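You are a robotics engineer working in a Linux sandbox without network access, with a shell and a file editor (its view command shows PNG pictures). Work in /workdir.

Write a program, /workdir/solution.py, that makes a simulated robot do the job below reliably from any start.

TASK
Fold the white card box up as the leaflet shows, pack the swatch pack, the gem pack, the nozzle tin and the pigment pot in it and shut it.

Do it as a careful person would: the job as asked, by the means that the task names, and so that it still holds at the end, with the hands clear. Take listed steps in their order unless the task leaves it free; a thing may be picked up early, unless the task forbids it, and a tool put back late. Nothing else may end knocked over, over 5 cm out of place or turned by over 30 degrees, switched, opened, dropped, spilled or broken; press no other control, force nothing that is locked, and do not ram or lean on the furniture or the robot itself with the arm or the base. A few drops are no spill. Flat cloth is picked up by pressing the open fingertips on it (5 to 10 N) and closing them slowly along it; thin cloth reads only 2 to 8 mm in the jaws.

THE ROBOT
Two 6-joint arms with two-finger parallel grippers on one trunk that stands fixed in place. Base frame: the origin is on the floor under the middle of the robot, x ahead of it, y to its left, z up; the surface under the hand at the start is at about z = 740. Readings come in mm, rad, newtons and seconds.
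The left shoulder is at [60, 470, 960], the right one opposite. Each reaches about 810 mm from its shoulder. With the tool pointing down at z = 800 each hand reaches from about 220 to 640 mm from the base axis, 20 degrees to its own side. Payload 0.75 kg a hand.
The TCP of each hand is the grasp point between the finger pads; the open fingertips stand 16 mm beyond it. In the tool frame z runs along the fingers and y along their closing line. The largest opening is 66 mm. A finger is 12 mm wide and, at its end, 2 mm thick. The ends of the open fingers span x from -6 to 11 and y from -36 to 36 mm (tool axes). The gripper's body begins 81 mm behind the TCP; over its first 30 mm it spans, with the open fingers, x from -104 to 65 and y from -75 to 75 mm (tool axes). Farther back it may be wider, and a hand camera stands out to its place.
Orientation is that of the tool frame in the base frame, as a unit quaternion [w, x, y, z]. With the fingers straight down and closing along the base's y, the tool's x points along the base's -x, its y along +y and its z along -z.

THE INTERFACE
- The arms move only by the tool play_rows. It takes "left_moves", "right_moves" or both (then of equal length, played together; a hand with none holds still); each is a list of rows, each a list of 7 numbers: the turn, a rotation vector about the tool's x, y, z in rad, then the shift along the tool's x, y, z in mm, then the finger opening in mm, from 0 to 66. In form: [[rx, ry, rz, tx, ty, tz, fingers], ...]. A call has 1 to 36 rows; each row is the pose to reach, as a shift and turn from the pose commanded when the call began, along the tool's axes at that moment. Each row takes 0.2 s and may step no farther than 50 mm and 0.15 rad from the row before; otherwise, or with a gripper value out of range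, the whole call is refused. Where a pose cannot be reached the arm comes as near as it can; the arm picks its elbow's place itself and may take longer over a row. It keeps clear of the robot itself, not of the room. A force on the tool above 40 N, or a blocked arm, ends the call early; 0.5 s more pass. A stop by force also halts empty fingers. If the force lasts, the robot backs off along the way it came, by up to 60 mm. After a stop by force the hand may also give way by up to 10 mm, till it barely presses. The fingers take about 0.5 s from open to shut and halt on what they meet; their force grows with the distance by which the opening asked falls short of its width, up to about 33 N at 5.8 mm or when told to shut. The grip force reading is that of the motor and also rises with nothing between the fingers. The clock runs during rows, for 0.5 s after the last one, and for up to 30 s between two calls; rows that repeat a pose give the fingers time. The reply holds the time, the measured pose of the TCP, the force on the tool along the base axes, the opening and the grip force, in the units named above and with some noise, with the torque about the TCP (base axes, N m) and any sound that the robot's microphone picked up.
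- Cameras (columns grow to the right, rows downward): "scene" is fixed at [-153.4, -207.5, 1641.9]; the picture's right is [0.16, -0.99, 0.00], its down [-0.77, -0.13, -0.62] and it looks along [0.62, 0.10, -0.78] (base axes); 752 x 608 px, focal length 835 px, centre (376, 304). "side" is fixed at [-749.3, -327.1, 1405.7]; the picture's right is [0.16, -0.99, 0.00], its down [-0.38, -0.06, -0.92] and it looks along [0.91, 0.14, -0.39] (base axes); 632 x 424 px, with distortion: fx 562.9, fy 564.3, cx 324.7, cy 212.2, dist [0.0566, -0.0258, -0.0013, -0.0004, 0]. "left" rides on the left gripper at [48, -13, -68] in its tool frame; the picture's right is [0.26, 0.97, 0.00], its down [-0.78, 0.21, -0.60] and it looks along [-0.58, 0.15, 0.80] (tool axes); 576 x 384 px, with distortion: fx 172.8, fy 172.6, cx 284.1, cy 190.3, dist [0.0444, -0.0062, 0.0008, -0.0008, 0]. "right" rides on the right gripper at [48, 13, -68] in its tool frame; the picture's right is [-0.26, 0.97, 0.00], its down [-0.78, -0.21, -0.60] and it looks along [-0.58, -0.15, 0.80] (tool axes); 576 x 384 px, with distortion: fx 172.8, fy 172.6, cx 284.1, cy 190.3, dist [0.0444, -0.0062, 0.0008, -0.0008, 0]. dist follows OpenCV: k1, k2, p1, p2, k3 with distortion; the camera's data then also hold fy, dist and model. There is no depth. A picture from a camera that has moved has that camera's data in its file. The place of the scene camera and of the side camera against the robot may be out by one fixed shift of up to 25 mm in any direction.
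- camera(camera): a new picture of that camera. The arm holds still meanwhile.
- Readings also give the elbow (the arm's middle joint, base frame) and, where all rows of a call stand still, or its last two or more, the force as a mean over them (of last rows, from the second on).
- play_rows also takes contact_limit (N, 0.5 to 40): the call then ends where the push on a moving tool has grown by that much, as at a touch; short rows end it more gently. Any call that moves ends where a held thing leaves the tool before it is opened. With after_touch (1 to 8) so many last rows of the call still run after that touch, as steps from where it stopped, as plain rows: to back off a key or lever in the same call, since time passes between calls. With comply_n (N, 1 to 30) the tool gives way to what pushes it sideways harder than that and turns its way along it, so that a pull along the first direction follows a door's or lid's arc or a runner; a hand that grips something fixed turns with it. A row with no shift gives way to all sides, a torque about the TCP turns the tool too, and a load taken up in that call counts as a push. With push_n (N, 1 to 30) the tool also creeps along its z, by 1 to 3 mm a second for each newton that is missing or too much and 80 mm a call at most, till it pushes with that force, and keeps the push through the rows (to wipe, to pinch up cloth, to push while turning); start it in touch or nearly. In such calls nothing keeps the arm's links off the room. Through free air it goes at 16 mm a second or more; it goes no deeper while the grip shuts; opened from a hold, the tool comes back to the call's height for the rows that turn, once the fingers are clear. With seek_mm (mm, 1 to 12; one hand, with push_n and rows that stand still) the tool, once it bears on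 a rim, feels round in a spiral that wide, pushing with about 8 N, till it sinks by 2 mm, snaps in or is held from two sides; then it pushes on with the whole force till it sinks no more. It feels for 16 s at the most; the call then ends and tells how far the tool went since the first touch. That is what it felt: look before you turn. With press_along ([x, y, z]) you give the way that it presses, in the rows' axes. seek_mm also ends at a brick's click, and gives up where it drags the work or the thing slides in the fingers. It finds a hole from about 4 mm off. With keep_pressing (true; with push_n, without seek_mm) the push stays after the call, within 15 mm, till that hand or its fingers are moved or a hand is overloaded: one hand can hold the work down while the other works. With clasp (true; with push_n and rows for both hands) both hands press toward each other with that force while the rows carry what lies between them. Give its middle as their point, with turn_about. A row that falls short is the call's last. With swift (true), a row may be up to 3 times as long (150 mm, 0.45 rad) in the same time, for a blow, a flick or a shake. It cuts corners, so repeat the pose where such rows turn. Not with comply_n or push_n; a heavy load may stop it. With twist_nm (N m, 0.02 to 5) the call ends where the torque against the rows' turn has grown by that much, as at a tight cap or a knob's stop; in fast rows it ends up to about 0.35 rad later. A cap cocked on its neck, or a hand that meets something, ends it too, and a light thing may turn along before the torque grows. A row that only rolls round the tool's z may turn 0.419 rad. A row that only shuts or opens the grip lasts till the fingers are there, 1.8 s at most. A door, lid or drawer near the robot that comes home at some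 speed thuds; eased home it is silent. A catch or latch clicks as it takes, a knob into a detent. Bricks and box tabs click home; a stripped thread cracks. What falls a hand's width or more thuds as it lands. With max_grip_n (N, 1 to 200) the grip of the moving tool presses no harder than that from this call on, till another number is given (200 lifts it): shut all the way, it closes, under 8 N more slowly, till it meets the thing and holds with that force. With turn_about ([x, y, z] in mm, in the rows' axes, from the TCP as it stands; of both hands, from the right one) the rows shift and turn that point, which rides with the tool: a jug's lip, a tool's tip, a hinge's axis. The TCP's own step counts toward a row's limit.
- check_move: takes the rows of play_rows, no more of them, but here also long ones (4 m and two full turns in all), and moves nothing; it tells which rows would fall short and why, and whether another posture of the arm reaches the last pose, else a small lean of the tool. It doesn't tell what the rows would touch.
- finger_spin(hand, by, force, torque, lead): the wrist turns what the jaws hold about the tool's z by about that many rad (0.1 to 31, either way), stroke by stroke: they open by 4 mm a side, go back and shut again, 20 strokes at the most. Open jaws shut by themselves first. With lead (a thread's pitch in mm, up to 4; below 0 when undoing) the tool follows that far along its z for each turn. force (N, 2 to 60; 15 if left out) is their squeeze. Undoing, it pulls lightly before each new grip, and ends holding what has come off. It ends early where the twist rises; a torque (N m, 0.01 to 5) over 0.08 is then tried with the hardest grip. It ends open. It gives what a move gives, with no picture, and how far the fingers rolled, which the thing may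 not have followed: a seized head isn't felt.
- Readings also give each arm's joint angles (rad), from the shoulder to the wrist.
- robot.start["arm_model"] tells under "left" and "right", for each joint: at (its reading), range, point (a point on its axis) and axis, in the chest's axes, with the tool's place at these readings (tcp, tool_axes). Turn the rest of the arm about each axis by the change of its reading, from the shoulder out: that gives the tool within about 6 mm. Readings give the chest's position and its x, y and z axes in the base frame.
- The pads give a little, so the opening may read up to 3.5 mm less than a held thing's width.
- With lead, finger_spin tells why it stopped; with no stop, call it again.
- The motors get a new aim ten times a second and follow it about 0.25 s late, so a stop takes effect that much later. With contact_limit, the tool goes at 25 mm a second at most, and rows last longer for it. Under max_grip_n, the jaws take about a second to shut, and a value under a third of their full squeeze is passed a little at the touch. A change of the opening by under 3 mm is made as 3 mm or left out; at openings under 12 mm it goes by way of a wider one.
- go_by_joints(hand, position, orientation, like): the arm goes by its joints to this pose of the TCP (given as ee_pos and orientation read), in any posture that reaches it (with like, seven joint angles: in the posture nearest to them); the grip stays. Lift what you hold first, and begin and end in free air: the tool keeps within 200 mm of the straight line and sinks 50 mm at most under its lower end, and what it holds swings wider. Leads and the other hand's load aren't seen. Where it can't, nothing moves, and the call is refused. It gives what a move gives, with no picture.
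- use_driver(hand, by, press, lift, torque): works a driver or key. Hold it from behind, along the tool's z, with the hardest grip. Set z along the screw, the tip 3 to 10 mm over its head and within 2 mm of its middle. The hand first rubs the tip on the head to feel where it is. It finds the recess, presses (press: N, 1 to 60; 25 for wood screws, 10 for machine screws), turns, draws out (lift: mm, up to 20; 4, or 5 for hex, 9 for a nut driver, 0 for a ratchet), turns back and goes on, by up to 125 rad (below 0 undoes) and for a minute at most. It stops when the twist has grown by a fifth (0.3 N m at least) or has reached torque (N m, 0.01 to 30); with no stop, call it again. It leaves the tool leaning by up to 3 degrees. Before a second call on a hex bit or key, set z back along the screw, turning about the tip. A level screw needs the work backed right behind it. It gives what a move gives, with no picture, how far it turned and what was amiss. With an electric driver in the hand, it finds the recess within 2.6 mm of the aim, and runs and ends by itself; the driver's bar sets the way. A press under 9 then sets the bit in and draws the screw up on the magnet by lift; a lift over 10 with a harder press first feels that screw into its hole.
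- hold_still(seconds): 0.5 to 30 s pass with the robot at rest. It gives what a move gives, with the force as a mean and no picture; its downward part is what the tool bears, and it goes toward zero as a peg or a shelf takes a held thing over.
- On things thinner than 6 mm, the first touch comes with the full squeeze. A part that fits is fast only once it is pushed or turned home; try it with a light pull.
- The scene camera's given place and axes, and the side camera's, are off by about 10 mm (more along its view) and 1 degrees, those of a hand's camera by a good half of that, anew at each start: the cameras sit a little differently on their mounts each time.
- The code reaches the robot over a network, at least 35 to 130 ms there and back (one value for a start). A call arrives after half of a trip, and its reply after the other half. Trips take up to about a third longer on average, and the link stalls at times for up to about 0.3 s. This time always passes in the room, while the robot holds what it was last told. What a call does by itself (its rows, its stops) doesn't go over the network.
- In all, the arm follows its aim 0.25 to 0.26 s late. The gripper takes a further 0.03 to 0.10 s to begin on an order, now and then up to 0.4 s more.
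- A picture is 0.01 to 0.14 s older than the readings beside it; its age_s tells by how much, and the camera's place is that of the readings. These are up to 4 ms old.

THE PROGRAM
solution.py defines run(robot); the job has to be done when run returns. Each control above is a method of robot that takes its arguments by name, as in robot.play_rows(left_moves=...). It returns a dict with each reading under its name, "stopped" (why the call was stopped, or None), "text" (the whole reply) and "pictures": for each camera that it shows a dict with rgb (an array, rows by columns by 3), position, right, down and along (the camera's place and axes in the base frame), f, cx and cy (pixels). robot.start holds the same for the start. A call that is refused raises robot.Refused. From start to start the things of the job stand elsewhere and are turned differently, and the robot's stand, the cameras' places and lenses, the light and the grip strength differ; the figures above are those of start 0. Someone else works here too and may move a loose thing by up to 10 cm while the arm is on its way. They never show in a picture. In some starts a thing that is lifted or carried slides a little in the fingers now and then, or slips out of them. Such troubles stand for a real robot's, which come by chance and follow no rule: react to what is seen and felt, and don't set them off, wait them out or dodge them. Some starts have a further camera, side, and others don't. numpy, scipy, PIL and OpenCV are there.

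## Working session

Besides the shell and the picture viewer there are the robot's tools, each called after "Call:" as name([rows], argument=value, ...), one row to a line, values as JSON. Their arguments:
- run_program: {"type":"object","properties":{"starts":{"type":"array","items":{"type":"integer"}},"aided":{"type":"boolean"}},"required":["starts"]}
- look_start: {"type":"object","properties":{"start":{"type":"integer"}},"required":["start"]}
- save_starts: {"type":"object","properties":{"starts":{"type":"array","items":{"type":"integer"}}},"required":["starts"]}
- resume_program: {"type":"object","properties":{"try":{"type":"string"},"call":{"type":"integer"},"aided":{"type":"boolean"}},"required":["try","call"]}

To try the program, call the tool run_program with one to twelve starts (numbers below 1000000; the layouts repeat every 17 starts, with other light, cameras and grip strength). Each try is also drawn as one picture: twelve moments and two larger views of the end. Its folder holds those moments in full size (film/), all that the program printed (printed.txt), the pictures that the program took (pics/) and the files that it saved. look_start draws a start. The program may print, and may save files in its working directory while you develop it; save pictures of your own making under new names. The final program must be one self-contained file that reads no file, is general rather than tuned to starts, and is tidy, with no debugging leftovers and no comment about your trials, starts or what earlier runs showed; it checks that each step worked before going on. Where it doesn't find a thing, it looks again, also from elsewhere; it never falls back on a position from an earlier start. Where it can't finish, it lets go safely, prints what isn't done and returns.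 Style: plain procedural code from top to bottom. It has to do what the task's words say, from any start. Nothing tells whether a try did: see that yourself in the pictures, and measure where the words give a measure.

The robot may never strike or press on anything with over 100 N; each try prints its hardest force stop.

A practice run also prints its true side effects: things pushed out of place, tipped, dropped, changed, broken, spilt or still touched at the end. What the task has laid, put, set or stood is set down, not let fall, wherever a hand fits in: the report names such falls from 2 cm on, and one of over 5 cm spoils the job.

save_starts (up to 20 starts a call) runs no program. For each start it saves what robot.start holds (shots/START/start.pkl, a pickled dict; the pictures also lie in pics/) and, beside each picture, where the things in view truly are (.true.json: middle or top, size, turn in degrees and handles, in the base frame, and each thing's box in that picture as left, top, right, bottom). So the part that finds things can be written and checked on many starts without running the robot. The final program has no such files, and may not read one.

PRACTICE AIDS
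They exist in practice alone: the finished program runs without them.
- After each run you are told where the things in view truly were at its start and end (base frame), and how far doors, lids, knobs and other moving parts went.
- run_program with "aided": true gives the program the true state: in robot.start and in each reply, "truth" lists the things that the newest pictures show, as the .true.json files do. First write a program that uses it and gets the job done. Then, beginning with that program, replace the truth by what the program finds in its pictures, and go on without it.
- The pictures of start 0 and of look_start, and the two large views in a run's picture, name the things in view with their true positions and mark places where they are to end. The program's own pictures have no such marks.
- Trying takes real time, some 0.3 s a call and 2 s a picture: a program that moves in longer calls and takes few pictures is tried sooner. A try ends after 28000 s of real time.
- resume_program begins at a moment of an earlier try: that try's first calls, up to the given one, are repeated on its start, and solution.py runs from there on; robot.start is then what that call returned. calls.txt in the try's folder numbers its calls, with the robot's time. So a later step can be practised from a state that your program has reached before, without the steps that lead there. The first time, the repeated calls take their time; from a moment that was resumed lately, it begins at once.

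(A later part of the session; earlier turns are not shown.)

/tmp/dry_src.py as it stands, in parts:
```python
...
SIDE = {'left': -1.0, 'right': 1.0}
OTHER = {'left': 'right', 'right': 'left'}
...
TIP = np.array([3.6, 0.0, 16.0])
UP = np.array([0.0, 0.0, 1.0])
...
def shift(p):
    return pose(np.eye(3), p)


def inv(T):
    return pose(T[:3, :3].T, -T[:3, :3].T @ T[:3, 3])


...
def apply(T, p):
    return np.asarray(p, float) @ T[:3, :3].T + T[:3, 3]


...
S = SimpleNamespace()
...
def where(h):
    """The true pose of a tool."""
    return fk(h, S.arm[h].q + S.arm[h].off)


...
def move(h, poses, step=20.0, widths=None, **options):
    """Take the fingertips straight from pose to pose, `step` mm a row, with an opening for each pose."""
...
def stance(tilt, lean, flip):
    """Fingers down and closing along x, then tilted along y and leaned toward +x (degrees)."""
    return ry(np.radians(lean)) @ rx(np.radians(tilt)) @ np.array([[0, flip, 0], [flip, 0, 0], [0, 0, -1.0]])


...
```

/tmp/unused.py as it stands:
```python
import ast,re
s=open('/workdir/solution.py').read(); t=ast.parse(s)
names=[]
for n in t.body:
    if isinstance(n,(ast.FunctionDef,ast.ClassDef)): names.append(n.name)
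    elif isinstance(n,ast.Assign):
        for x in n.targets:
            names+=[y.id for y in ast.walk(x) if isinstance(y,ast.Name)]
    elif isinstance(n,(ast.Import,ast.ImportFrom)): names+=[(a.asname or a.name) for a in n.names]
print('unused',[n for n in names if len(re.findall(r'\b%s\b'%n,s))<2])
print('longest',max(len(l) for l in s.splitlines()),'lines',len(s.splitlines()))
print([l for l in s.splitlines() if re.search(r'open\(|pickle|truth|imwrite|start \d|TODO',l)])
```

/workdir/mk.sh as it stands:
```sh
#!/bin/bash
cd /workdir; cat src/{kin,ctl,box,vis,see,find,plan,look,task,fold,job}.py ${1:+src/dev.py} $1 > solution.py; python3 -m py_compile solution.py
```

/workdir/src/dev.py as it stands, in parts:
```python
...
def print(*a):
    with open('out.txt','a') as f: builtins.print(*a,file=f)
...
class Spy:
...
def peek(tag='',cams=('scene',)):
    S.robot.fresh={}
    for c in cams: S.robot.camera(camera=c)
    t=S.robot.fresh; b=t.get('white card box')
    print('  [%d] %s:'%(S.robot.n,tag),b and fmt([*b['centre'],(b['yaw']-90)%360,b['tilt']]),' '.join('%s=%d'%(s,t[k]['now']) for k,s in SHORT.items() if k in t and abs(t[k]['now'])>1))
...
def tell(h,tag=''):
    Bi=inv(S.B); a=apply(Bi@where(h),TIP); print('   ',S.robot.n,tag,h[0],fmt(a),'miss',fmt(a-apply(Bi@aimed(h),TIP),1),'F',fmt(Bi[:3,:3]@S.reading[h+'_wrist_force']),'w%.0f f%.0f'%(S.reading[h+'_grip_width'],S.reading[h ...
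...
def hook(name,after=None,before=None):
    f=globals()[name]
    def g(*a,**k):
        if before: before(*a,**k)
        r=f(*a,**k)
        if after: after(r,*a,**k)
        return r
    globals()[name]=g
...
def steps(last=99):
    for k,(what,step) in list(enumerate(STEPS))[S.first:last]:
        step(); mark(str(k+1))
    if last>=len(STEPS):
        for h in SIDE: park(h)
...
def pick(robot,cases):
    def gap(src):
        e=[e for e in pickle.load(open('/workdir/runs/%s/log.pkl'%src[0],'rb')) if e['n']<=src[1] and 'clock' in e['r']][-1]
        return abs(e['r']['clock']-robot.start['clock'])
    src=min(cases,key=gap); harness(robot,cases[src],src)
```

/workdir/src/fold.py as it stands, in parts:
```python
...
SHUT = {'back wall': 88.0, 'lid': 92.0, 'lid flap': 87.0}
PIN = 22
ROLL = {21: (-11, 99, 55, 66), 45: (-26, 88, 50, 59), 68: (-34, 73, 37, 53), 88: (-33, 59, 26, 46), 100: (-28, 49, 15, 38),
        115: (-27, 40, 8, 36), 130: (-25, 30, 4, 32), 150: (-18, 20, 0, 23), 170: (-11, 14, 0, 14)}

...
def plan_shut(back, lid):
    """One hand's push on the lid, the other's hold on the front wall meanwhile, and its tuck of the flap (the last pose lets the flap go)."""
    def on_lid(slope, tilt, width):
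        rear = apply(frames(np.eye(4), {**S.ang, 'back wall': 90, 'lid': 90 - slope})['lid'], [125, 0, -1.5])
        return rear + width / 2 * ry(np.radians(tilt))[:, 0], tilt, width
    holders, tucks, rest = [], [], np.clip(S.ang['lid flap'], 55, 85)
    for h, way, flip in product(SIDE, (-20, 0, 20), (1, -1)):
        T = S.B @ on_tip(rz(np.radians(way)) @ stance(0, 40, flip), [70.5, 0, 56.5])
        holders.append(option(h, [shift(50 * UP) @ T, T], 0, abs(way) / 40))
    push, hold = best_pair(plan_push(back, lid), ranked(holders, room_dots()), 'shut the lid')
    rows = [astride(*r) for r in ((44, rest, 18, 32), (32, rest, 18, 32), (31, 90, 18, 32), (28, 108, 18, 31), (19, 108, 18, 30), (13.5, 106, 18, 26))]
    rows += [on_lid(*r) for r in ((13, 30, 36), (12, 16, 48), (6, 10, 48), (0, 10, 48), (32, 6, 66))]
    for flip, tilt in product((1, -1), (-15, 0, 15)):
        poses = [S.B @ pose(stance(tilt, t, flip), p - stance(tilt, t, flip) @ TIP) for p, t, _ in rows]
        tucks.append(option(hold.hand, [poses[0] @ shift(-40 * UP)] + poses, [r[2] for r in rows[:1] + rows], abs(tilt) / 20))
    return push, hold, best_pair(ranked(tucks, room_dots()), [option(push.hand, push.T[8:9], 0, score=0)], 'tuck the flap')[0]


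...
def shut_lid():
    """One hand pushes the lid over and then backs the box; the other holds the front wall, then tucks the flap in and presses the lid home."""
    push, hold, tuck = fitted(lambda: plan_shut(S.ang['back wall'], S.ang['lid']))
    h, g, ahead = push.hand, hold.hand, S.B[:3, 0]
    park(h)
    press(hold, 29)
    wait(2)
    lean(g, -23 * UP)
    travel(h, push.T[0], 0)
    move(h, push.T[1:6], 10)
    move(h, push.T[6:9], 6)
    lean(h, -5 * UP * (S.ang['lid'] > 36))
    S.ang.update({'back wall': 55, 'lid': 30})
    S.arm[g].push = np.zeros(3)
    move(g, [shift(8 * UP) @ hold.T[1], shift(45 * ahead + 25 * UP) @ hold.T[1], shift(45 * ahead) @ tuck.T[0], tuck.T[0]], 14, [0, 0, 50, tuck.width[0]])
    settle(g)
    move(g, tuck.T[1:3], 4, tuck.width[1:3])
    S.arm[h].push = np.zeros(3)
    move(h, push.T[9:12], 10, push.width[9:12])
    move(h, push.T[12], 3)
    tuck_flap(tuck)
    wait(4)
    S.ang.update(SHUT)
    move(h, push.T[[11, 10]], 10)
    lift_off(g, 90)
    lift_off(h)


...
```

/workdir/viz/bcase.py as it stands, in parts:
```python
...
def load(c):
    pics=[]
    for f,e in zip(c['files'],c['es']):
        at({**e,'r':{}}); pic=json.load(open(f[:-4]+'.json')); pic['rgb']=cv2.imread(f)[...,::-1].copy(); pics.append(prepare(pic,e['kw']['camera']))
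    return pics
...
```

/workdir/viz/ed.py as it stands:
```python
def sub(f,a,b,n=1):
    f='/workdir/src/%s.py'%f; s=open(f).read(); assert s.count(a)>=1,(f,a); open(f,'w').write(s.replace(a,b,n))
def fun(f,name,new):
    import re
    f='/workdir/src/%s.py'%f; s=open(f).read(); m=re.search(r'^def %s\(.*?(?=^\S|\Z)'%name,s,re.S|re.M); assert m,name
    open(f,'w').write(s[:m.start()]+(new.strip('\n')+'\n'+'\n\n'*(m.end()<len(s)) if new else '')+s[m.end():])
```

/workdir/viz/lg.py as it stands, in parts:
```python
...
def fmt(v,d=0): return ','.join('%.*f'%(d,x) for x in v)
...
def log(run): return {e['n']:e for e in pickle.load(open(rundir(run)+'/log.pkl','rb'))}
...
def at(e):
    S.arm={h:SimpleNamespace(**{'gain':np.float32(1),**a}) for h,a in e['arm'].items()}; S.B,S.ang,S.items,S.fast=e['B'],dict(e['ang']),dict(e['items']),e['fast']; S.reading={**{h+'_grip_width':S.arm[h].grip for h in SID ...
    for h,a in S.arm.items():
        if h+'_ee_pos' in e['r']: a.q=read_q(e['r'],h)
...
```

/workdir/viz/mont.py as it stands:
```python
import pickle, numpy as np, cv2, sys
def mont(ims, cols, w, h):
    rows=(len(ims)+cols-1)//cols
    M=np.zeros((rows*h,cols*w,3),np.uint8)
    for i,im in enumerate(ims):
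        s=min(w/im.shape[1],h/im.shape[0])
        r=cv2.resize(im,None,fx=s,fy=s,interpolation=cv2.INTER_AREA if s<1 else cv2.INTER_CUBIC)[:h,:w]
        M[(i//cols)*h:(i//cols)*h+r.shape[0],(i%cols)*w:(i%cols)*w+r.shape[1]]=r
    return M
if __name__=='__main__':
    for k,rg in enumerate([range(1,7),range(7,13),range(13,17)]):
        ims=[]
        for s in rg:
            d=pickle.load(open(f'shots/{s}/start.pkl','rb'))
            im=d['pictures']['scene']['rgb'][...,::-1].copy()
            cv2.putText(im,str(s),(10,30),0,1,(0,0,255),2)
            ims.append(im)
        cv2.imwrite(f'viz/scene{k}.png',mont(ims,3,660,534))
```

```bash
cd /workdir
grep -n "== 7" -A12 runs/092_start131/out.txt | cut -c1-200; for s in 125 126 127 128 129 130 132 133 134 135 116; do grep "== 7" runs/092_start$s/out.txt; done | tr '\n' ';'
cat > /tmp/holds.py <<'E'
import sys; sys.argv=sys.argv[:1]
exec(open('/workdir/viz/lg.py').read())
for d in sorted(glob.glob('/workdir/runs/09[12]*')):
    try: L=pickle.load(open(d+'/log.pkl','rb'))
    except Exception: continue
    es=[e for e in L if 'shut_lid' in e['by'] and 'left_ee_pos' in e['r']]
    i=next((k for k,e in enumerate(es) if e['call']=='hold_still'),None)
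    if i is None: continue
    at(es[i]); g=max(SIDE,key=lambda h:-S.arm[h].push[2]); p=apply(inv(S.B)@where(g),TIP)
    j=max(k for k,e in enumerate(es[:i+10]) if e['arm'][g]['push'][2]<-20); at(es[j]); p2=apply(inv(S.B)@where(g),TIP); R=S.B[:3,:3].T
    print(d[-12:],g[0],fmt(p,1),'->',fmt(p2-p,1),'Fg',fmt(R@S.reading[g+'_wrist_force']),'Fh',fmt(R@S.reading[OTHER[g]+'_wrist_force']))
E
python3 /tmp/holds.py
```

```text
96:== 7 call 842 t 1698
97-  [842] shut_lid 
98-    look[886] n2 404,-3,86 err 10,-7,0 B+=76/90 top=86/94 in=93/85 lid=92/91 W+=99/88 flap=75/88
99-  [886] press_lid 
100-    look[899] n2 404,-2,86 err 10,-6,-0 top=86/94 in=93/85 bw=88/88 flap=75/86
101-== 8 call 900 t 1828
091_start113 l 69.2,1.3,57.3 -> 0.3,0.3,-0.2 Fg -2,-2,27 Fh -6,4,4
091_start114 l 71.0,0.4,57.8 -> 0.2,0.0,-0.2 Fg 0,-1,27 Fh -8,3,3
091_start115 l 70.4,0.7,55.8 -> -0.0,0.1,0.0 Fg -0,-1,25 Fh -6,5,3
091_start117 l 69.9,2.1,53.7 -> -0.7,0.0,-0.1 Fg 0,0,25 Fh -7,4,2
091_start118 l 70.0,0.6,53.8 -> 0.1,0.1,0.1 Fg -2,-2,24 Fh -6,3,3
091_start119 l 68.9,0.8,55.1 -> 0.4,0.3,-0.2 Fg -1,-2,25 Fh -7,4,3
091_start120 l 69.7,2.5,56.4 -> 0.1,0.0,0.2 Fg 1,0,26 Fh -6,3,3
091_start121 l 70.0,0.6,54.4 -> 0.6,0.1,-0.3 Fg -3,-1,24 Fh -6,5,3
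091_start122 l 70.2,0.3,56.2 -> -0.1,-0.2,0.0 Fg 4,5,28 Fh -6,2,3
091_start123 l 70.5,0.6,53.6 -> 0.3,0.1,0.0 Fg -2,-1,22 Fh -7,2,2
091_start124 l 69.7,1.3,55.0 -> -0.1,0.2,0.1 Fg 1,-2,25 Fh -6,3,2
092_start116 l 69.5,-0.1,57.1 -> -0.1,0.1,-0.1 Fg 0,-1,26 Fh -6,2,2
092_start125 l 69.9,0.6,56.2 -> 0.3,0.2,0.1 Fg 1,-1,25 Fh -5,4,3
092_start126 l 71.2,1.4,54.2 -> -0.1,0.1,0.1 Fg -0,-0,24 Fh -6,2,2
092_start127 l 70.0,0.2,56.2 -> -0.4,-0.1,0.1 Fg 0,1,26 Fh -7,3,4
092_start128 l 70.0,0.6,56.2 -> -0.3,-0.1,-0.0 Fg -1,1,26 Fh -7,3,3
092_start129 l 70.1,-0.4,52.9 -> 0.6,0.4,-0.1 Fg -3,-4,23 Fh -6,3,2
092_start130 l 69.7,0.3,57.6 -> 0.5,0.2,0.1 Fg -0,-1,25 Fh -5,4,3
092_start131 l 69.1,1.5,56.0 -> -0.0,0.5,-0.3 Fg -3,-3,24 Fh -6,3,3
092_start132 l 71.1,-0.5,55.9 -> 0.1,0.1,-0.0 Fg -1,0,26 Fh -6,4,3
092_start133 l 68.1,-0.2,55.2 -> -0.0,0.1,-0.1 Fg -1,-2,24 Fh -7,3,2
092_start134 l 70.7,-0.9,53.8 -> -0.2,0.2,-0.1 Fg -2,-1,24 Fh -6,5,2
092_start135 l 70.1,1.8,52.3 -> 1.4,1.1,0.2 Fg -2,-2,23 Fh -6,4,2
```

```bash
cd /workdir && cat > /tmp/e2.py <<'E'
exec(open('/workdir/viz/ed.py').read())
sub('fold',"stance(0, 40, flip), [70.5, 0, 56.5])","stance(0, 40, flip), OVER_WALL)")
sub('fold',"PIN = 22\n","PIN = 22\nOVER_WALL = [64, 0, 52.5]   # with its tip here, a leaning finger rests its back on the front wall and cannot catch in a seam\n")
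sub('fold',"move(g, [shift(8 * UP) @ hold.T[1], shift(45 * ahead + 25 * UP) @ hold.T[1],","move(g, [shift(12 * UP) @ hold.T[1], shift(51 * ahead + 29 * UP) @ hold.T[1],")
E
python3 /tmp/e2.py && cat > src/expB.py <<'E'
def after_move(r,h,poses,step=20,*a,**k):
    if traceback.extract_stack()[-3].name=='shut_lid' and step in(6,14): tell('left'); tell('right'); peek('push' if step==6 else 'off')
def body():
    hook('move',after_move); hook('press',lambda *a:(tell('left'),peek('pressed'))); peek('start'); OVER_WALL[0]=X; steps(); builtins.print(open('out.txt').read())
X=60
def run(robot): pick(robot,{('092_start131',842):body})
E
./mk.sh src/expB.py
```

```text
(no output)
```

Call:
resume_program(try="092_start131", call=842, aided=true)

```text
start 131: the program ran to its end; ended at 1831 s after 64 calls; force stops 0; side effects: none; picture: runs/104_start131/film.png
truly, at the start (base frame, mm): white card box middle [286.0, -304.0, 741.0], turned 118.0 degrees; swatch pack middle [359.0, -69.0, 750.0], turned -8.0 degrees; white card box inside top [285.0, -305.0, 743.0], turned 118.0 degrees; gem pack middle [521.0, -199.0, 750.0], turned -26.0 degrees; nozzle tin middle [476.0, 36.0, 750.0], turned 62.0 degrees; pigment pot middle [424.0, 100.0, 751.0], turned -35.0 degrees; white card box left front ear middle [429.0, -357.0, 741.0], turned to -0.0 degrees (shut 90.0, open 0.0); white card box front wall middle [378.0, -256.0, 741.0], turned to -0.0 degrees (shut 90.0, open 0.0); white card box wall top middle [404.0, -242.0, 741.0], turned to -0.0 degrees (shut 90.0, open 0.0); white card box inner wall middle [430.0, -229.0, 741.0], turned to -0.0 degrees (shut 90.0, open 0.0); box leaflet middle [501.0, -502.0, 873.0], turned -149.0 degrees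; white card box left side middle [338.0, -404.0, 741.0], turned to -0.0 degrees (shut 90.0, open 0.0); white card box right front ear middle [325.0, -156.0, 741.0], turned to -0.0 degrees (shut 90.0, open 0.0); white card box right side middle [234.0, -204.0, 741.0], turned to -0.0 degrees (shut 90.0, open 0.0); white card box left back ear middle [247.0, -451.0, 741.0], turned to 0.0 degrees (shut 90.0, open 0.0); white card box back wall middle [195.0, -352.0, 741.0], turned to -0.0 degrees (shut 90.0, open 0.0)
truly, at the end (base frame, mm): white card box middle [395.0, 4.0, 741.0], turned 176.0 degrees; swatch pack middle [360.0, -23.0, 753.0], turned -93.0 degrees; white card box inside top [395.0, 2.0, 743.0], turned 176.0 degrees; gem pack middle [422.0, -32.0, 753.0], turned 86.0 degrees; box leaflet middle [501.0, -502.0, 873.0], turned -149.0 degrees; white card box wall top middle [400.0, 77.0, 794.0], turned to 92.8 degrees (shut 90.0, open 0.0); white card box right front ear middle [343.0, 81.0, 768.0], turned to 89.6 degrees (shut 90.0, open 0.0); white card box front wall middle [400.0, 81.0, 768.0], turned to 89.5 degrees (shut 90.0, open 0.0); white card box back wall middle [390.0, -74.0, 768.0], turned to 87.7 degrees (shut 90.0, open 0.0); white card box inner wall middle [399.0, 74.0, 768.0], turned to 86.4 degrees (shut 90.0, open 0.0); white card box lid flap middle [399.0, 69.0, 770.0], turned to 86.3 degrees (shut 90.0, open 0.0)
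truly, parts that move: white card box left front ear turns from 90 (shut) to 0 (open) degrees: -0 at the start, -12.3 to 163.7 on the way, 89.6 at the end; white card box front wall turns from 90 (shut) to 0 (open) degrees: -0 at the start, -0.1 to 94.3 on the way, 89.5 at the end; white card box wall top turns from 90 (shut) to 0 (open) degrees: -0 at the start, -0 to 94.1 on the way, 92.8 at the end; white card box inner wall turns from 90 (shut) to 0 (open) degrees: -0 at the start, -0 to 123.7 on the way, 86.4 at the end; white card box left side turns from 90 (shut) to 0 (open) degrees: -0 at the start, -0 to 142.3 on the way, 89.7 at the end; white card box right front ear turns from 90 (shut) to 0 (open) degrees: -0 at the start, -20 to 150.6 on the way, 89.6 at the end; white card box right side turns from 90 (shut) to 0 (open) degrees: -0 at the start, -0 to 143.6 on the way, 89.7 at the end; white card box left back ear turns from 90 (shut) to 0 (open) degrees: 0 at the start, -12.5 to 160.9 on the way, 89.5 at the end
from ('092_start131', 842) step 8
  [843] start: 395,-1,741,86,0 S+=89 F+=89 B+=87 B-=91 top=88 in=90 bw=23 W+=88 W-=88
  [843] shut_lid 
    850  l 59,1,52 miss -0.8,0.8,0.7 F -3,-2,30 w0 f25
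  [851] pressed: 395,-1,741,86,0 S+=89 S-=89 F+=89 F-=89 B+=87 B-=91 fw=89 top=90 in=89 bw=23
    857  l 59,1,52 miss -1.0,0.9,0.1 F -1,-1,24 w0 f25
    857  r -37,-1,90 miss -2.5,-1.4,1.4 F -7,2,2 w0 f24
  [858] push: 395,-1,742,86,0 F+=89 F-=89 fw=89 top=94 in=86 bw=90 lid=49 W+=88 W-=88 flap=59
    860  l 44,-1,191 miss 0.5,-0.8,0.4 F 6,6,-3 w47 f0
    860  r -34,-1,92 miss 0.6,-0.8,2.8 F -3,2,2 w0 f24
  [861] off: 395,3,741,86,0 S+=89 S-=89 B+=90 B-=91 top=92 bw=90 lid=47 W+=88 W-=88 flap=59
    look[891] n2 405,-4,86 err 10,-8,0 S+=89/90 S-=89/90 F+=89/90 F-=89/90 fw=90/90 top=86/93 in=93/86 bw=88/88 lid=91/91 W+=99/88 W-=91/89 flap=74/89
  [891] press_lid 
    look[904] n2 405,-3,86 err 10,-7,-0 B-=85/90 top=86/93 in=93/86 flap=76/86
== 8 call 905 t 1829

B-=85/90 top=86/93 in=93/86 flap=76/86
== 8 call 905 t 1829
```

```bash
cd /workdir && ./mk.sh && python3 /tmp/unused.py && diff old/solution_098.py solution.py; (for L in "0 1 2 3 4 5 6 7" "8 9 10 11 12 13 14 15 16"; do python3 viz/dry.py $L > "/tmp/dry_${L%% *}.txt" 2>&1 & sleep 3; done; wait; cat /tmp/dry_{0,8}.txt | sed 's/:.*|pack_item/ .. /' | cut -c1-200); cp solution.py old/solution_105.py; cp -r src old/src16b
```

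```text
unused []
longest 162 lines 2048
[]
1528a1529
> OVER_WALL = [64, 0, 52.5]   # with its tip here, a leaning finger rests its back on the front wall and cannot catch in a seam
1871c1872
<         T = S.B @ on_tip(rz(np.radians(way)) @ stance(0, 40, flip), [70.5, 0, 56.5])
---
>         T = S.B @ on_tip(rz(np.radians(way)) @ stance(0, 40, flip), OVER_WALL)
1916c1917
<     move(g, [shift(8 * UP) @ hold.T[1], shift(45 * ahead + 25 * UP) @ hold.T[1], shift(45 * ahead) @ tuck.T[0], tuck.T[0]], 14, [0, 0, 50, tuck.width[0]])
---
>     move(g, [shift(12 * UP) @ hold.T[1], shift(51 * ahead + 29 * UP) @ hold.T[1], shift(45 * ahead) @ tuck.T[0], tuck.T[0]], 14, [0, 0, 50, tuck.width[0]])
L0 376,-154,40 cpu 25 sim 1749 calls 704 ..  swa>356,-346 swa>box gem>box noz>box pig>box |shut_box
L1 295,-124,32 cpu 27 sim 1787 calls 722 ..  swa>box gem>box noz>428,182 noz>box pig>box |shut_box
L2 333,-16,96 cpu 23 sim 1637 calls 661 ..  swa>box gem>box noz>box pig>box |shut_box
L3 378,-55,57 cpu 23 sim 1692 calls 676 ..  swa>box gem>box noz>box pig>box |shut_box
L4 304,-179,77 cpu 30 sim 1772 calls 716 ..  swa>box gem>500,134 gem>box noz>box pig>box |shut_box
L5 487,-49,105 cpu 26 sim 1701 calls 690 ..  swa>box gem>box noz>box pig>box |shut_box
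L6 344,-154,113 cpu 26 sim 1702 calls 687 ..  swa>box gem>box noz>box pig>box |shut_box
L7 454,-114,113 cpu 27 sim 1695 calls 687 ..  swa>box gem>box noz>box pig>box |shut_box
L8 451,-26,92 cpu 23 sim 1651 calls 668 ..  swa>box gem>box noz>box pig>box |shut_box
L9 320,-30,121 cpu 25 sim 1703 calls 690 ..  swa>box gem>box noz>box pig>box |shut_box
L10 293,-180,21 cpu 26 sim 1781 calls 722 ..  swa>box gem>box noz>box pig>box |shut_box
L11 367,-51,120 cpu 26 sim 1738 calls 702 ..  swa>box gem>box noz>box pig>box |shut_box
L12 286,-304,28 cpu 30 sim 1888 calls 772 ..  swa>box gem>box noz>box pig>box |shut_box
L13 418,-43,91 cpu 24 sim 1670 calls 668 ..  swa>box gem>box noz>box pig>box |shut_box
L14 342,-120,79 cpu 30 sim 1728 calls 692 ..  swa>box gem>box noz>box pig>box |shut_box
L15 344,-46,69 cpu 23 sim 1648 calls 660 ..  swa>box gem>box noz>box pig>box |shut_box
L16 436,-69,85 cpu 26 sim 1707 calls 689 ..  swa>box gem>box noz>box pig>box |shut_box
```

```bash
cd /workdir && sed -i 's/rests its back on the front wall and cannot catch in a seam/rests its back on the front wall, clear of the seams/' src/fold.py && ./mk.sh && grep -n "^OVER_WALL" solution.py && cp solution.py old/solution_105.py && cp src/fold.py old/src16b/
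```

```text
1529:OVER_WALL = [64, 0, 52.5]   # with its tip here, a leaning finger rests its back on the front wall, clear of the seams
```

Call:
run_program(starts=[173,174,175,176,177,178,179,180,181,182,183,184])

```text
start 173: the program ran to its end; ended at 1572 s after 751 calls; force stops 0; side effects: none; picture: runs/105_start173/film.png
truly, at the start (base frame, mm): white card box middle [378.0, -55.0, 741.0], turned 147.0 degrees; swatch pack middle [516.0, 157.0, 750.0], turned 5.0 degrees; white card box inside top [377.0, -57.0, 743.0], turned 147.0 degrees; gem pack middle [369.0, 270.0, 750.0], turned 121.0 degrees; nozzle tin middle [338.0, 360.0, 750.0], turned 124.0 degrees; pigment pot middle [506.0, 283.0, 751.0], turned -110.0 degrees; white card box right side middle [282.0, 5.0, 741.0], turned to -0.0 degrees (shut 90.0, open 0.0); white card box right back ear middle [227.0, -81.0, 741.0], turned to 0.0 degrees (shut 90.0, open 0.0); white card box back wall middle [322.0, -143.0, 741.0], turned to -0.0 degrees (shut 90.0, open 0.0); white card box right front ear middle [338.0, 92.0, 741.0], turned to -0.0 degrees (shut 90.0, open 0.0); white card box front wall middle [433.0, 32.0, 741.0], turned to -0.0 degrees (shut 90.0, open 0.0); white card box right lid wing middle [181.0, -173.0, 741.0], turned to 0.0 degrees (shut 90.0, open 0.0); white card box wall top middle [449.0, 57.0, 741.0], turned to -0.0 degrees (shut 90.0, open 0.0); white card box lid middle [269.0, -225.0, 741.0], turned to -0.0 degrees (shut 90.0, open 0.0); white card box left side middle [473.0, -116.0, 741.0], turned to -0.0 degrees (shut 90.0, open 0.0); white card box inner wall middle [465.0, 82.0, 741.0], turned to -0.0 degrees (shut 90.0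, open 0.0)
truly, at the end (base frame, mm): white card box middle [400.0, -12.0, 741.0], turned 174.0 degrees; swatch pack middle [365.0, -40.0, 753.0], turned -96.0 degrees; white card box inside top [399.0, -14.0, 743.0], turned 174.0 degrees; gem pack middle [430.0, -51.0, 753.0], turned -97.0 degrees; nozzle tin middle [434.0, 13.0, 753.0], turned -172.0 degrees; pigment pot middle [371.0, 24.0, 754.0], turned -123.0 degrees; white card box back wall middle [391.0, -89.0, 768.0], turned to 87.7 degrees (shut 90.0, open 0.0); white card box right back ear middle [335.0, -79.0, 768.0], turned to 89.5 degrees (shut 90.0, open 0.0); white card box wall top middle [408.0, 61.0, 794.0], turned to 92.3 degrees (shut 90.0, open 0.0); white card box right front ear middle [351.0, 67.0, 768.0], turned to 89.6 degrees (shut 90.0, open 0.0); white card box left back ear middle [449.0, -91.0, 768.0], turned to 89.5 degrees (shut 90.0, open 0.0)
truly, parts that move: white card box right side turns from 90 (shut) to 0 (open) degrees: -0 at the start, -0 to 144.2 on the way, 89.6 at the end; white card box right back ear turns from 90 (shut) to 0 (open) degrees: 0 at the start, -21.6 to 160 on the way, 89.5 at the end; white card box back wall turns from 90 (shut) to 0 (open) degrees: -0 at the start, -0.6 to 90.5 on the way, 87.7 at the end; white card box right front ear turns from 90 (shut) to 0 (open) degrees: -0 at the start, -21.6 to 159.5 on the way, 89.6 at the end; white card box front wall turns from 90 (shut) to 0 (open) degrees: -0 at the start, -0.1 to 94.8 on the way, 89.5 at the end; white card box right lid wing turns from 90 (shut) to 0 (open) degrees: 0 at the start, 0 to 153.8 on the way, 88.5 at the end; white card box wall top turns from 90 (shut) to 0 (open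) degrees: -0 at the start, -0 to 93.6 on the way, 92.3 at the end; white card box lid turns from 90 (shut) to 0 (open) degrees: -0 at the start, -0.8 to 93.1 on the way, 93.1 at the end
Trying again: the inner wall does not go down past the ears
The box is folded, packed and shut.

start 174: the program ran to its end; ended at 1466 s after 719 calls; force stops 0; side effects: none; picture: runs/105_start174/film.png
truly, at the start (base frame, mm): white card box middle [304.0, -179.0, 741.0], turned 167.0 degrees; swatch pack middle [544.0, -46.0, 750.0], turned -107.0 degrees; white card box inside top [304.0, -181.0, 743.0], turned 167.0 degrees; gem pack middle [692.0, 161.0, 750.0], turned -146.0 degrees; nozzle tin middle [382.0, 65.0, 750.0], turned -130.0 degrees; pigment pot middle [536.0, 91.0, 751.0], turned 39.0 degrees; white card box inner wall middle [341.0, -21.0, 741.0], turned to -0.0 degrees (shut 90.0, open 0.0); white card box wall top middle [334.0, -49.0, 741.0], turned to -0.0 degrees (shut 90.0, open 0.0); white card box front wall middle [327.0, -79.0, 741.0], turned to -0.0 degrees (shut 90.0, open 0.0); white card box left side middle [414.0, -204.0, 741.0], turned to -0.0 degrees (shut 90.0, open 0.0); white card box left front ear middle [437.0, -105.0, 741.0], turned to -0.0 degrees (shut 90.0, open 0.0); white card box left back ear middle [391.0, -304.0, 741.0], turned to 0.0 degrees (shut 90.0, open 0.0); white card box back wall middle [281.0, -280.0, 741.0], turned to -0.0 degrees (shut 90.0, open 0.0); white card box right front ear middle [217.0, -54.0, 741.0], turned to -0.0 degrees (shut 90.0, open 0.0); white card box right side middle [194.0, -154.0, 741.0], turned to 0.0 degrees (shut 90.0, open 0.0); white card box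 left lid wing middle [358.0, -401.0, 741.0], turned to 0.0 degrees (shut 90.0, open 0.0)
truly, at the end (base frame, mm): white card box middle [404.0, -29.0, 741.0], turned 175.0 degrees; swatch pack middle [370.0, -55.0, 753.0], turned 84.0 degrees; white card box inside top [404.0, -31.0, 743.0], turned 175.0 degrees; gem pack middle [692.0, 161.0, 750.0], turned -146.0 degrees; nozzle tin middle [570.0, 234.0, 750.0], turned 26.0 degrees; pigment pot middle [645.0, 307.0, 751.0], turned 110.0 degrees; white card box wall top middle [411.0, 44.0, 795.0], turned to 89.3 degrees (shut 90.0, open 0.0); white card box right back ear middle [339.0, -100.0, 768.0], turned to 84.6 degrees (shut 90.0, open 0.0); white card box left back ear middle [454.0, -106.0, 768.0], turned to 93.2 degrees (shut 90.0, open 0.0); white card box right side middle [317.0, -21.0, 768.0], turned to 89.3 degrees (shut 90.0, open 0.0); white card box left side middle [490.0, -37.0, 768.0], turned to 89.3 degrees (shut 90.0, open 0.0); white card box back wall middle [394.0, -130.0, 751.0], turned to 21.8 degrees (shut 90.0, open 0.0); white card box inner wall middle [410.0, 40.0, 768.0], turned to 90.0 degrees (shut 90.0, open 0.0); white card box right lid wing middle [304.0, -209.0, 807.0], turned to 88.3 degrees (shut 90.0, open 0.0); white card box left lid wing middle [468.0, -225.0, 807.0], turned to 89.5 degrees (shut 90.0, open 0.0); white card box front wall middle [411.0, 47.0, 768.0], turned to 89.5 degrees (shut 90.0, open 0.0)
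truly, parts that move: white card box inner wall turns from 90 (shut) to 0 (open) degrees: -0 at the start, -0.2 to 122.9 on the way, 90 at the end; white card box wall top turns from 90 (shut) to 0 (open) degrees: -0 at the start, -0 to 90.6 on the way, 89.3 at the end; white card box front wall turns from 90 (shut) to 0 (open) degrees: -0 at the start, -0.1 to 93.6 on the way, 89.5 at the end; white card box left side turns from 90 (shut) to 0 (open) degrees: -0 at the start, -0 to 141.5 on the way, 89.3 at the end; white card box left front ear turns from 90 (shut) to 0 (open) degrees: -0 at the start, -11 to 164.3 on the way, 89.6 at the end; white card box left back ear turns from 90 (shut) to 0 (open) degrees: 0 at the start, -11.2 to 163.4 on the way, 93.2 at the end; white card box back wall turns from 90 (shut) to 0 (open) degrees: -0 at the start, -0.1 to 21.9 on the way, 21.8 at the end; white card box right front ear turns from 90 (shut) to 0 (open) degrees: -0 at the start, -8.4 to 154.1 on the way, 89.6 at the end
Trying again: the jaws have lost the edge of the right lid wing
Trying again: no posture fits to carry the gem pack
Trying again: no posture fits to carry the gem pack
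Trying again: no posture fits to carry the gem pack
Trying again: no posture fits to carry the gem pack
Trying again: no posture fits to carry the gem pack
Trying again: no posture fits to carry the gem pack
Stopped: the gem pack is not in the box. Not done: pack the four items; shut the box.

start 175: the program ran to its end; ended at 1640 s after 823 calls; force stops 0; side effects: none; picture: runs/105_start175/film.png
truly, at the start (base frame, mm): white card box middle [487.0, -49.0, 741.0], turned -165.0 degrees; swatch pack middle [616.0, 344.0, 750.0], turned 20.0 degrees; white card box inside top [487.0, -51.0, 743.0], turned -165.0 degrees; gem pack middle [427.0, 211.0, 750.0], turned -109.0 degrees; nozzle tin middle [299.0, 229.0, 750.0], turned -21.0 degrees; pigment pot middle [395.0, 324.0, 751.0], turned -162.0 degrees; white card box right side middle [378.0, -79.0, 741.0], turned to -0.0 degrees (shut 90.0, open 0.0); white card box right front ear middle [351.0, 20.0, 741.0], turned to -0.0 degrees (shut 90.0, open 0.0); white card box right back ear middle [404.0, -178.0, 741.0], turned to 0.0 degrees (shut 90.0, open 0.0); white card box inner wall middle [445.0, 108.0, 741.0], turned to -0.0 degrees (shut 90.0, open 0.0); white card box front wall middle [460.0, 50.0, 741.0], turned to -0.0 degrees (shut 90.0, open 0.0); white card box wall top middle [452.0, 79.0, 741.0], turned to -0.0 degrees (shut 90.0, open 0.0); white card box back wall middle [514.0, -149.0, 741.0], turned to -0.0 degrees (shut 90.0, open 0.0); white card box right lid wing middle [441.0, -273.0, 741.0], turned to 0.0 degrees (shut 90.0, open 0.0); white card box left front ear middle [569.0, 79.0, 741.0], turned to -0.0 degrees (shut 90.0, open 0.0); white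 card box left side middle [596.0, -20.0, 741.0], turned to -0.0 degrees (shut 90.0, open 0.0)
truly, at the end (base frame, mm): white card box middle [397.0, -10.0, 741.0], turned 175.0 degrees; swatch pack middle [364.0, -36.0, 753.0], turned -95.0 degrees; white card box inside top [397.0, -12.0, 743.0], turned 175.0 degrees; gem pack middle [427.0, -47.0, 753.0], turned -90.0 degrees; nozzle tin middle [431.0, 17.0, 753.0], turned 72.0 degrees; pigment pot middle [367.0, 27.0, 754.0], turned -57.0 degrees; white card box wall top middle [404.0, 63.0, 794.0], turned to 93.1 degrees (shut 90.0, open 0.0); white card box back wall middle [391.0, -88.0, 768.0], turned to 87.7 degrees (shut 90.0, open 0.0); white card box right back ear middle [334.0, -79.0, 768.0], turned to 89.5 degrees (shut 90.0, open 0.0); white card box right front ear middle [347.0, 68.0, 768.0], turned to 89.6 degrees (shut 90.0, open 0.0)
truly, parts that move: white card box right side turns from 90 (shut) to 0 (open) degrees: -0 at the start, -0 to 140.7 on the way, 89.8 at the end; white card box right front ear turns from 90 (shut) to 0 (open) degrees: -0 at the start, -12.6 to 152.6 on the way, 89.6 at the end; white card box right back ear turns from 90 (shut) to 0 (open) degrees: 0 at the start, -12.5 to 148.8 on the way, 89.5 at the end; white card box inner wall turns from 90 (shut) to 0 (open) degrees: -0 at the start, -0 to 122.5 on the way, 86.1 at the end; white card box front wall turns from 90 (shut) to 0 (open) degrees: -0 at the start, -0.1 to 96.9 on the way, 89.5 at the end; white card box wall top turns from 90 (shut) to 0 (open) degrees: -0 at the start, -0 to 94.4 on the way, 93.1 at the end; white card box back wall turns from 90 (shut) to 0 (open) degrees: -0 at the start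, -0.3 to 90.5 on the way, 87.7 at the end; white card box right lid wing turns from 90 (shut) to 0 (open) degrees: 0 at the start, 0 to 153.1 on the way, 88.1 at the end
Trying again: the jaws have lost the edge of the right lid wing
Trying again: the jaws have lost the edge of the left lid wing
The box is folded, packed and shut.

start 176: the program ran to its end; ended at 1687 s after 858 calls; force stops 0; side effects: none; picture: runs/105_start176/film.png
truly, at the start (base frame, mm): white card box middle [343.0, -154.0, 741.0], turned -157.0 degrees; swatch pack middle [240.0, 208.0, 750.0], turned 7.0 degrees; white card box inside top [344.0, -156.0, 743.0], turned -157.0 degrees; gem pack middle [465.0, 202.0, 750.0], turned 71.0 degrees; nozzle tin middle [315.0, 293.0, 750.0], turned 91.0 degrees; pigment pot middle [350.0, 156.0, 751.0], turned 134.0 degrees; white card box front wall middle [304.0, -59.0, 741.0], turned to -0.0 degrees (shut 90.0, open 0.0); white card box wall top middle [292.0, -31.0, 741.0], turned to -0.0 degrees (shut 90.0, open 0.0); white card box inner wall middle [281.0, -4.0, 741.0], turned to -0.0 degrees (shut 90.0, open 0.0); white card box right front ear middle [200.0, -103.0, 741.0], turned to -0.0 degrees (shut 90.0, open 0.0); white card box left front ear middle [409.0, -16.0, 741.0], turned to -0.0 degrees (shut 90.0, open 0.0); white card box right side middle [239.0, -197.0, 741.0], turned to -0.0 degrees (shut 90.0, open 0.0); white card box left side middle [448.0, -111.0, 741.0], turned to -0.0 degrees (shut 90.0, open 0.0); white card box back wall middle [383.0, -249.0, 741.0], turned to -0.0 degrees (shut 90.0, open 0.0); white card box right back ear middle [278.0, -292.0, 741.0], turned to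 0.0 degrees (shut 90.0, open 0.0); white card box left back ear middle [487.0, -205.0, 741.0], turned to 0.0 degrees (shut 90.0, open 0.0)
truly, at the end (base frame, mm): white card box middle [390.0, 17.0, 741.0], turned -178.0 degrees; swatch pack middle [358.0, -10.0, 753.0], turned -88.0 degrees; white card box inside top [390.0, 16.0, 743.0], turned -178.0 degrees; gem pack middle [421.0, -11.0, 753.0], turned 86.0 degrees; nozzle tin middle [421.0, 56.0, 753.0], turned -178.0 degrees; white card box wall top middle [387.0, 91.0, 794.0], turned to 92.6 degrees (shut 90.0, open 0.0); white card box front wall middle [387.0, 94.0, 768.0], turned to 89.5 degrees (shut 90.0, open 0.0); white card box inner wall middle [388.0, 87.0, 768.0], turned to 86.6 degrees (shut 90.0, open 0.0); white card box lid flap middle [388.0, 83.0, 769.0], turned to 86.2 degrees (shut 90.0, open 0.0); white card box left front ear middle [445.0, 92.0, 768.0], turned to 89.6 degrees (shut 90.0, open 0.0)
truly, parts that move: white card box front wall turns from 90 (shut) to 0 (open) degrees: -0 at the start, -0.1 to 93.8 on the way, 89.5 at the end; white card box wall top turns from 90 (shut) to 0 (open) degrees: -0 at the start, -0 to 94 on the way, 92.6 at the end; white card box inner wall turns from 90 (shut) to 0 (open) degrees: -0 at the start, -0 to 124.1 on the way, 86.6 at the end; white card box right front ear turns from 90 (shut) to 0 (open) degrees: -0 at the start, -18.8 to 147.2 on the way, 89.6 at the end; white card box left front ear turns from 90 (shut) to 0 (open) degrees: -0 at the start, -12.4 to 166 on the way, 89.6 at the end; white card box right side turns from 90 (shut) to 0 (open) degrees: -0 at the start, -0 to 143.2 on the way, 89.7 at the end; white card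 box left side turns from 90 (shut) to 0 (open) degrees: -0 at the start, -0 to 142.2 on the way, 89.7 at the end; white card box back wall turns from 90 (shut) to 0 (open) degrees: -0 at the start, -0.2 to 90.5 on the way, 87.7 at the end
The box is folded, packed and shut.

start 177: the program ran to its end; ended at 1543 s after 800 calls; force stops 0; side effects: none; picture: runs/105_start177/film.png
truly, at the start (base frame, mm): white card box middle [454.0, -114.0, 741.0], turned -157.0 degrees; swatch pack middle [506.0, 229.0, 750.0], turned 52.0 degrees; white card box inside top [455.0, -116.0, 743.0], turned -157.0 degrees; gem pack middle [685.0, 221.0, 750.0], turned 151.0 degrees; nozzle tin middle [270.0, 106.0, 750.0], turned -109.0 degrees; pigment pot middle [320.0, 378.0, 751.0], turned -10.0 degrees; white card box right front ear middle [310.0, -65.0, 741.0], turned to -0.0 degrees (shut 90.0, open 0.0); white card box right side middle [350.0, -159.0, 741.0], turned to -0.0 degrees (shut 90.0, open 0.0); white card box wall top middle [402.0, 8.0, 741.0], turned to -0.0 degrees (shut 90.0, open 0.0); white card box front wall middle [414.0, -19.0, 741.0], turned to -0.0 degrees (shut 90.0, open 0.0); white card box inner wall middle [390.0, 35.0, 741.0], turned to -0.0 degrees (shut 90.0, open 0.0); white card box right back ear middle [391.0, -253.0, 741.0], turned to 0.0 degrees (shut 90.0, open 0.0); white card box left front ear middle [518.0, 24.0, 741.0], turned to -0.0 degrees (shut 90.0, open 0.0); white card box back wall middle [495.0, -209.0, 741.0], turned to -0.0 degrees (shut 90.0, open 0.0); white card box left side middle [558.0, -70.0, 741.0], turned to -0.0 degrees (shut 90.0, open 0.0); white card box right lid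 wing middle [441.0, -343.0, 741.0], turned to 0.0 degrees (shut 90.0, open 0.0)
truly, at the end (base frame, mm): white card box middle [391.0, 2.0, 741.0], turned 177.0 degrees; swatch pack middle [358.0, -25.0, 753.0], turned 87.0 degrees; white card box inside top [391.0, 0.0, 743.0], turned 177.0 degrees; gem pack middle [423.0, -33.0, 753.0], turned 89.0 degrees; nozzle tin middle [424.0, 29.0, 753.0], turned 5.0 degrees; white card box wall top middle [394.0, 75.0, 794.0], turned to 93.7 degrees (shut 90.0, open 0.0); white card box right front ear middle [337.0, 78.0, 768.0], turned to 89.6 degrees (shut 90.0, open 0.0); white card box front wall middle [395.0, 78.0, 768.0], turned to 89.5 degrees (shut 90.0, open 0.0); white card box inner wall middle [394.0, 71.0, 768.0], turned to 85.5 degrees (shut 90.0, open 0.0); white card box lid flap middle [394.0, 67.0, 769.0], turned to 86.3 degrees (shut 90.0, open 0.0); white card box right back ear middle [330.0, -69.0, 768.0], turned to 89.9 degrees (shut 90.0, open 0.0); white card box back wall middle [387.0, -76.0, 768.0], turned to 87.7 degrees (shut 90.0, open 0.0)
truly, parts that move: white card box right front ear turns from 90 (shut) to 0 (open) degrees: -0 at the start, -8.7 to 160.4 on the way, 89.6 at the end; white card box right side turns from 90 (shut) to 0 (open) degrees: -0 at the start, -0 to 138.9 on the way, 89.8 at the end; white card box wall top turns from 90 (shut) to 0 (open) degrees: -0 at the start, -0 to 94.9 on the way, 93.7 at the end; white card box front wall turns from 90 (shut) to 0 (open) degrees: -0 at the start, -0.1 to 94.2 on the way, 89.5 at the end; white card box inner wall turns from 90 (shut) to 0 (open) degrees: -0 at the start, -0 to 124.4 on the way, 85.5 at the end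; white card box right back ear turns from 90 (shut) to 0 (open) degrees: 0 at the start, -8.7 to 162.1 on the way, 89.9 at the end; white card box left front ear turns from 90 (shut) to 0 (open) degrees: -0 at the start, -11.6 to 162.7 on the way, 89.6 at the end; white card box back wall turns from 90 (shut) to 0 (open) degrees: -0 at the start, -0 to 90.6 on the way, 87.7 at the end
The box is folded, packed and shut.

start 178: the program ran to its end; ended at 1445 s after 731 calls; force stops 0; side effects: none; picture: runs/105_start178/film.png
truly, at the start (base frame, mm): white card box middle [451.0, -26.0, 741.0], turned -178.0 degrees; swatch pack middle [340.0, 253.0, 750.0], turned -175.0 degrees; white card box inside top [451.0, -27.0, 743.0], turned -178.0 degrees; gem pack middle [545.0, 210.0, 750.0], turned -103.0 degrees; nozzle tin middle [527.0, 306.0, 750.0], turned 120.0 degrees; pigment pot middle [620.0, 288.0, 751.0], turned -149.0 degrees; white card box right side middle [338.0, -30.0, 741.0], turned to -0.0 degrees (shut 90.0, open 0.0); white card box right back ear middle [343.0, -133.0, 741.0], turned to 0.0 degrees (shut 90.0, open 0.0); white card box right front ear middle [334.0, 72.0, 741.0], turned to -0.0 degrees (shut 90.0, open 0.0); white card box back wall middle [456.0, -129.0, 741.0], turned to -0.0 degrees (shut 90.0, open 0.0); white card box right lid wing middle [358.0, -234.0, 741.0], turned to 0.0 degrees (shut 90.0, open 0.0); white card box front wall middle [447.0, 77.0, 741.0], turned to -0.0 degrees (shut 90.0, open 0.0); white card box lid middle [460.0, -227.0, 741.0], turned to 0.0 degrees (shut 90.0, open 0.0); white card box wall top middle [446.0, 107.0, 741.0], turned to -0.0 degrees (shut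 90.0, open 0.0); white card box inner wall middle [445.0, 137.0, 741.0], turned to -0.0 degrees (shut 90.0, open 0.0); white card box left side middle [564.0, -21.0, 741.0], turned to -0.0 degrees (shut 90.0, open 0.0)
truly, at the end (base frame, mm): white card box middle [391.0, -6.0, 741.0], turned 179.0 degrees; swatch pack middle [357.0, -31.0, 753.0], turned -92.0 degrees; white card box inside top [391.0, -8.0, 743.0], turned 179.0 degrees; gem pack middle [423.0, -40.0, 753.0], turned -91.0 degrees; nozzle tin middle [421.0, 25.0, 753.0], turned -177.0 degrees; pigment pot middle [358.0, 33.0, 754.0], turned 112.0 degrees; white card box wall top middle [393.0, 67.0, 794.0], turned to 93.3 degrees (shut 90.0, open 0.0); white card box right back ear middle [332.0, -78.0, 768.0], turned to 89.5 degrees (shut 90.0, open 0.0); white card box back wall middle [389.0, -84.0, 768.0], turned to 87.7 degrees (shut 90.0, open 0.0); white card box right front ear middle [336.0, 68.0, 768.0], turned to 89.6 degrees (shut 90.0, open 0.0); white card box front wall middle [393.0, 71.0, 768.0], turned to 89.5 degrees (shut 90.0, open 0.0); white card box left back ear middle [447.0, -81.0, 768.0], turned to 89.5 degrees (shut 90.0, open 0.0)
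truly, parts that move: white card box right side turns from 90 (shut) to 0 (open) degrees: -0 at the start, -0 to 138.2 on the way, 89.8 at the end; white card box right back ear turns from 90 (shut) to 0 (open) degrees: 0 at the start, -7.2 to 149.6 on the way, 89.5 at the end; white card box right front ear turns from 90 (shut) to 0 (open) degrees: -0 at the start, -7.3 to 148.3 on the way, 89.6 at the end; white card box back wall turns from 90 (shut) to 0 (open) degrees: -0 at the start, -0.1 to 90.5 on the way, 87.7 at the end; white card box right lid wing turns from 90 (shut) to 0 (open) degrees: 0 at the start, 0 to 151.3 on the way, 88 at the end; white card box front wall turns from 90 (shut) to 0 (open) degrees: -0 at the start, -0.1 to 94.1 on the way, 89.5 at the end; white card box lid turns from 90 (shut) to 0 (open) degrees: 0 at the start, -0.7 to 93.2 on the way, 93.2 at the end; white card box wall top turns from 90 (shut) to 0 (open) degrees: -0 at the start, -0 to 94.5 on the way, 93.3 at the end
The box is folded, packed and shut.

start 179: the program ran to its end; ended at 1512 s after 725 calls; force stops 0; side effects: none; picture: runs/105_start179/film.png
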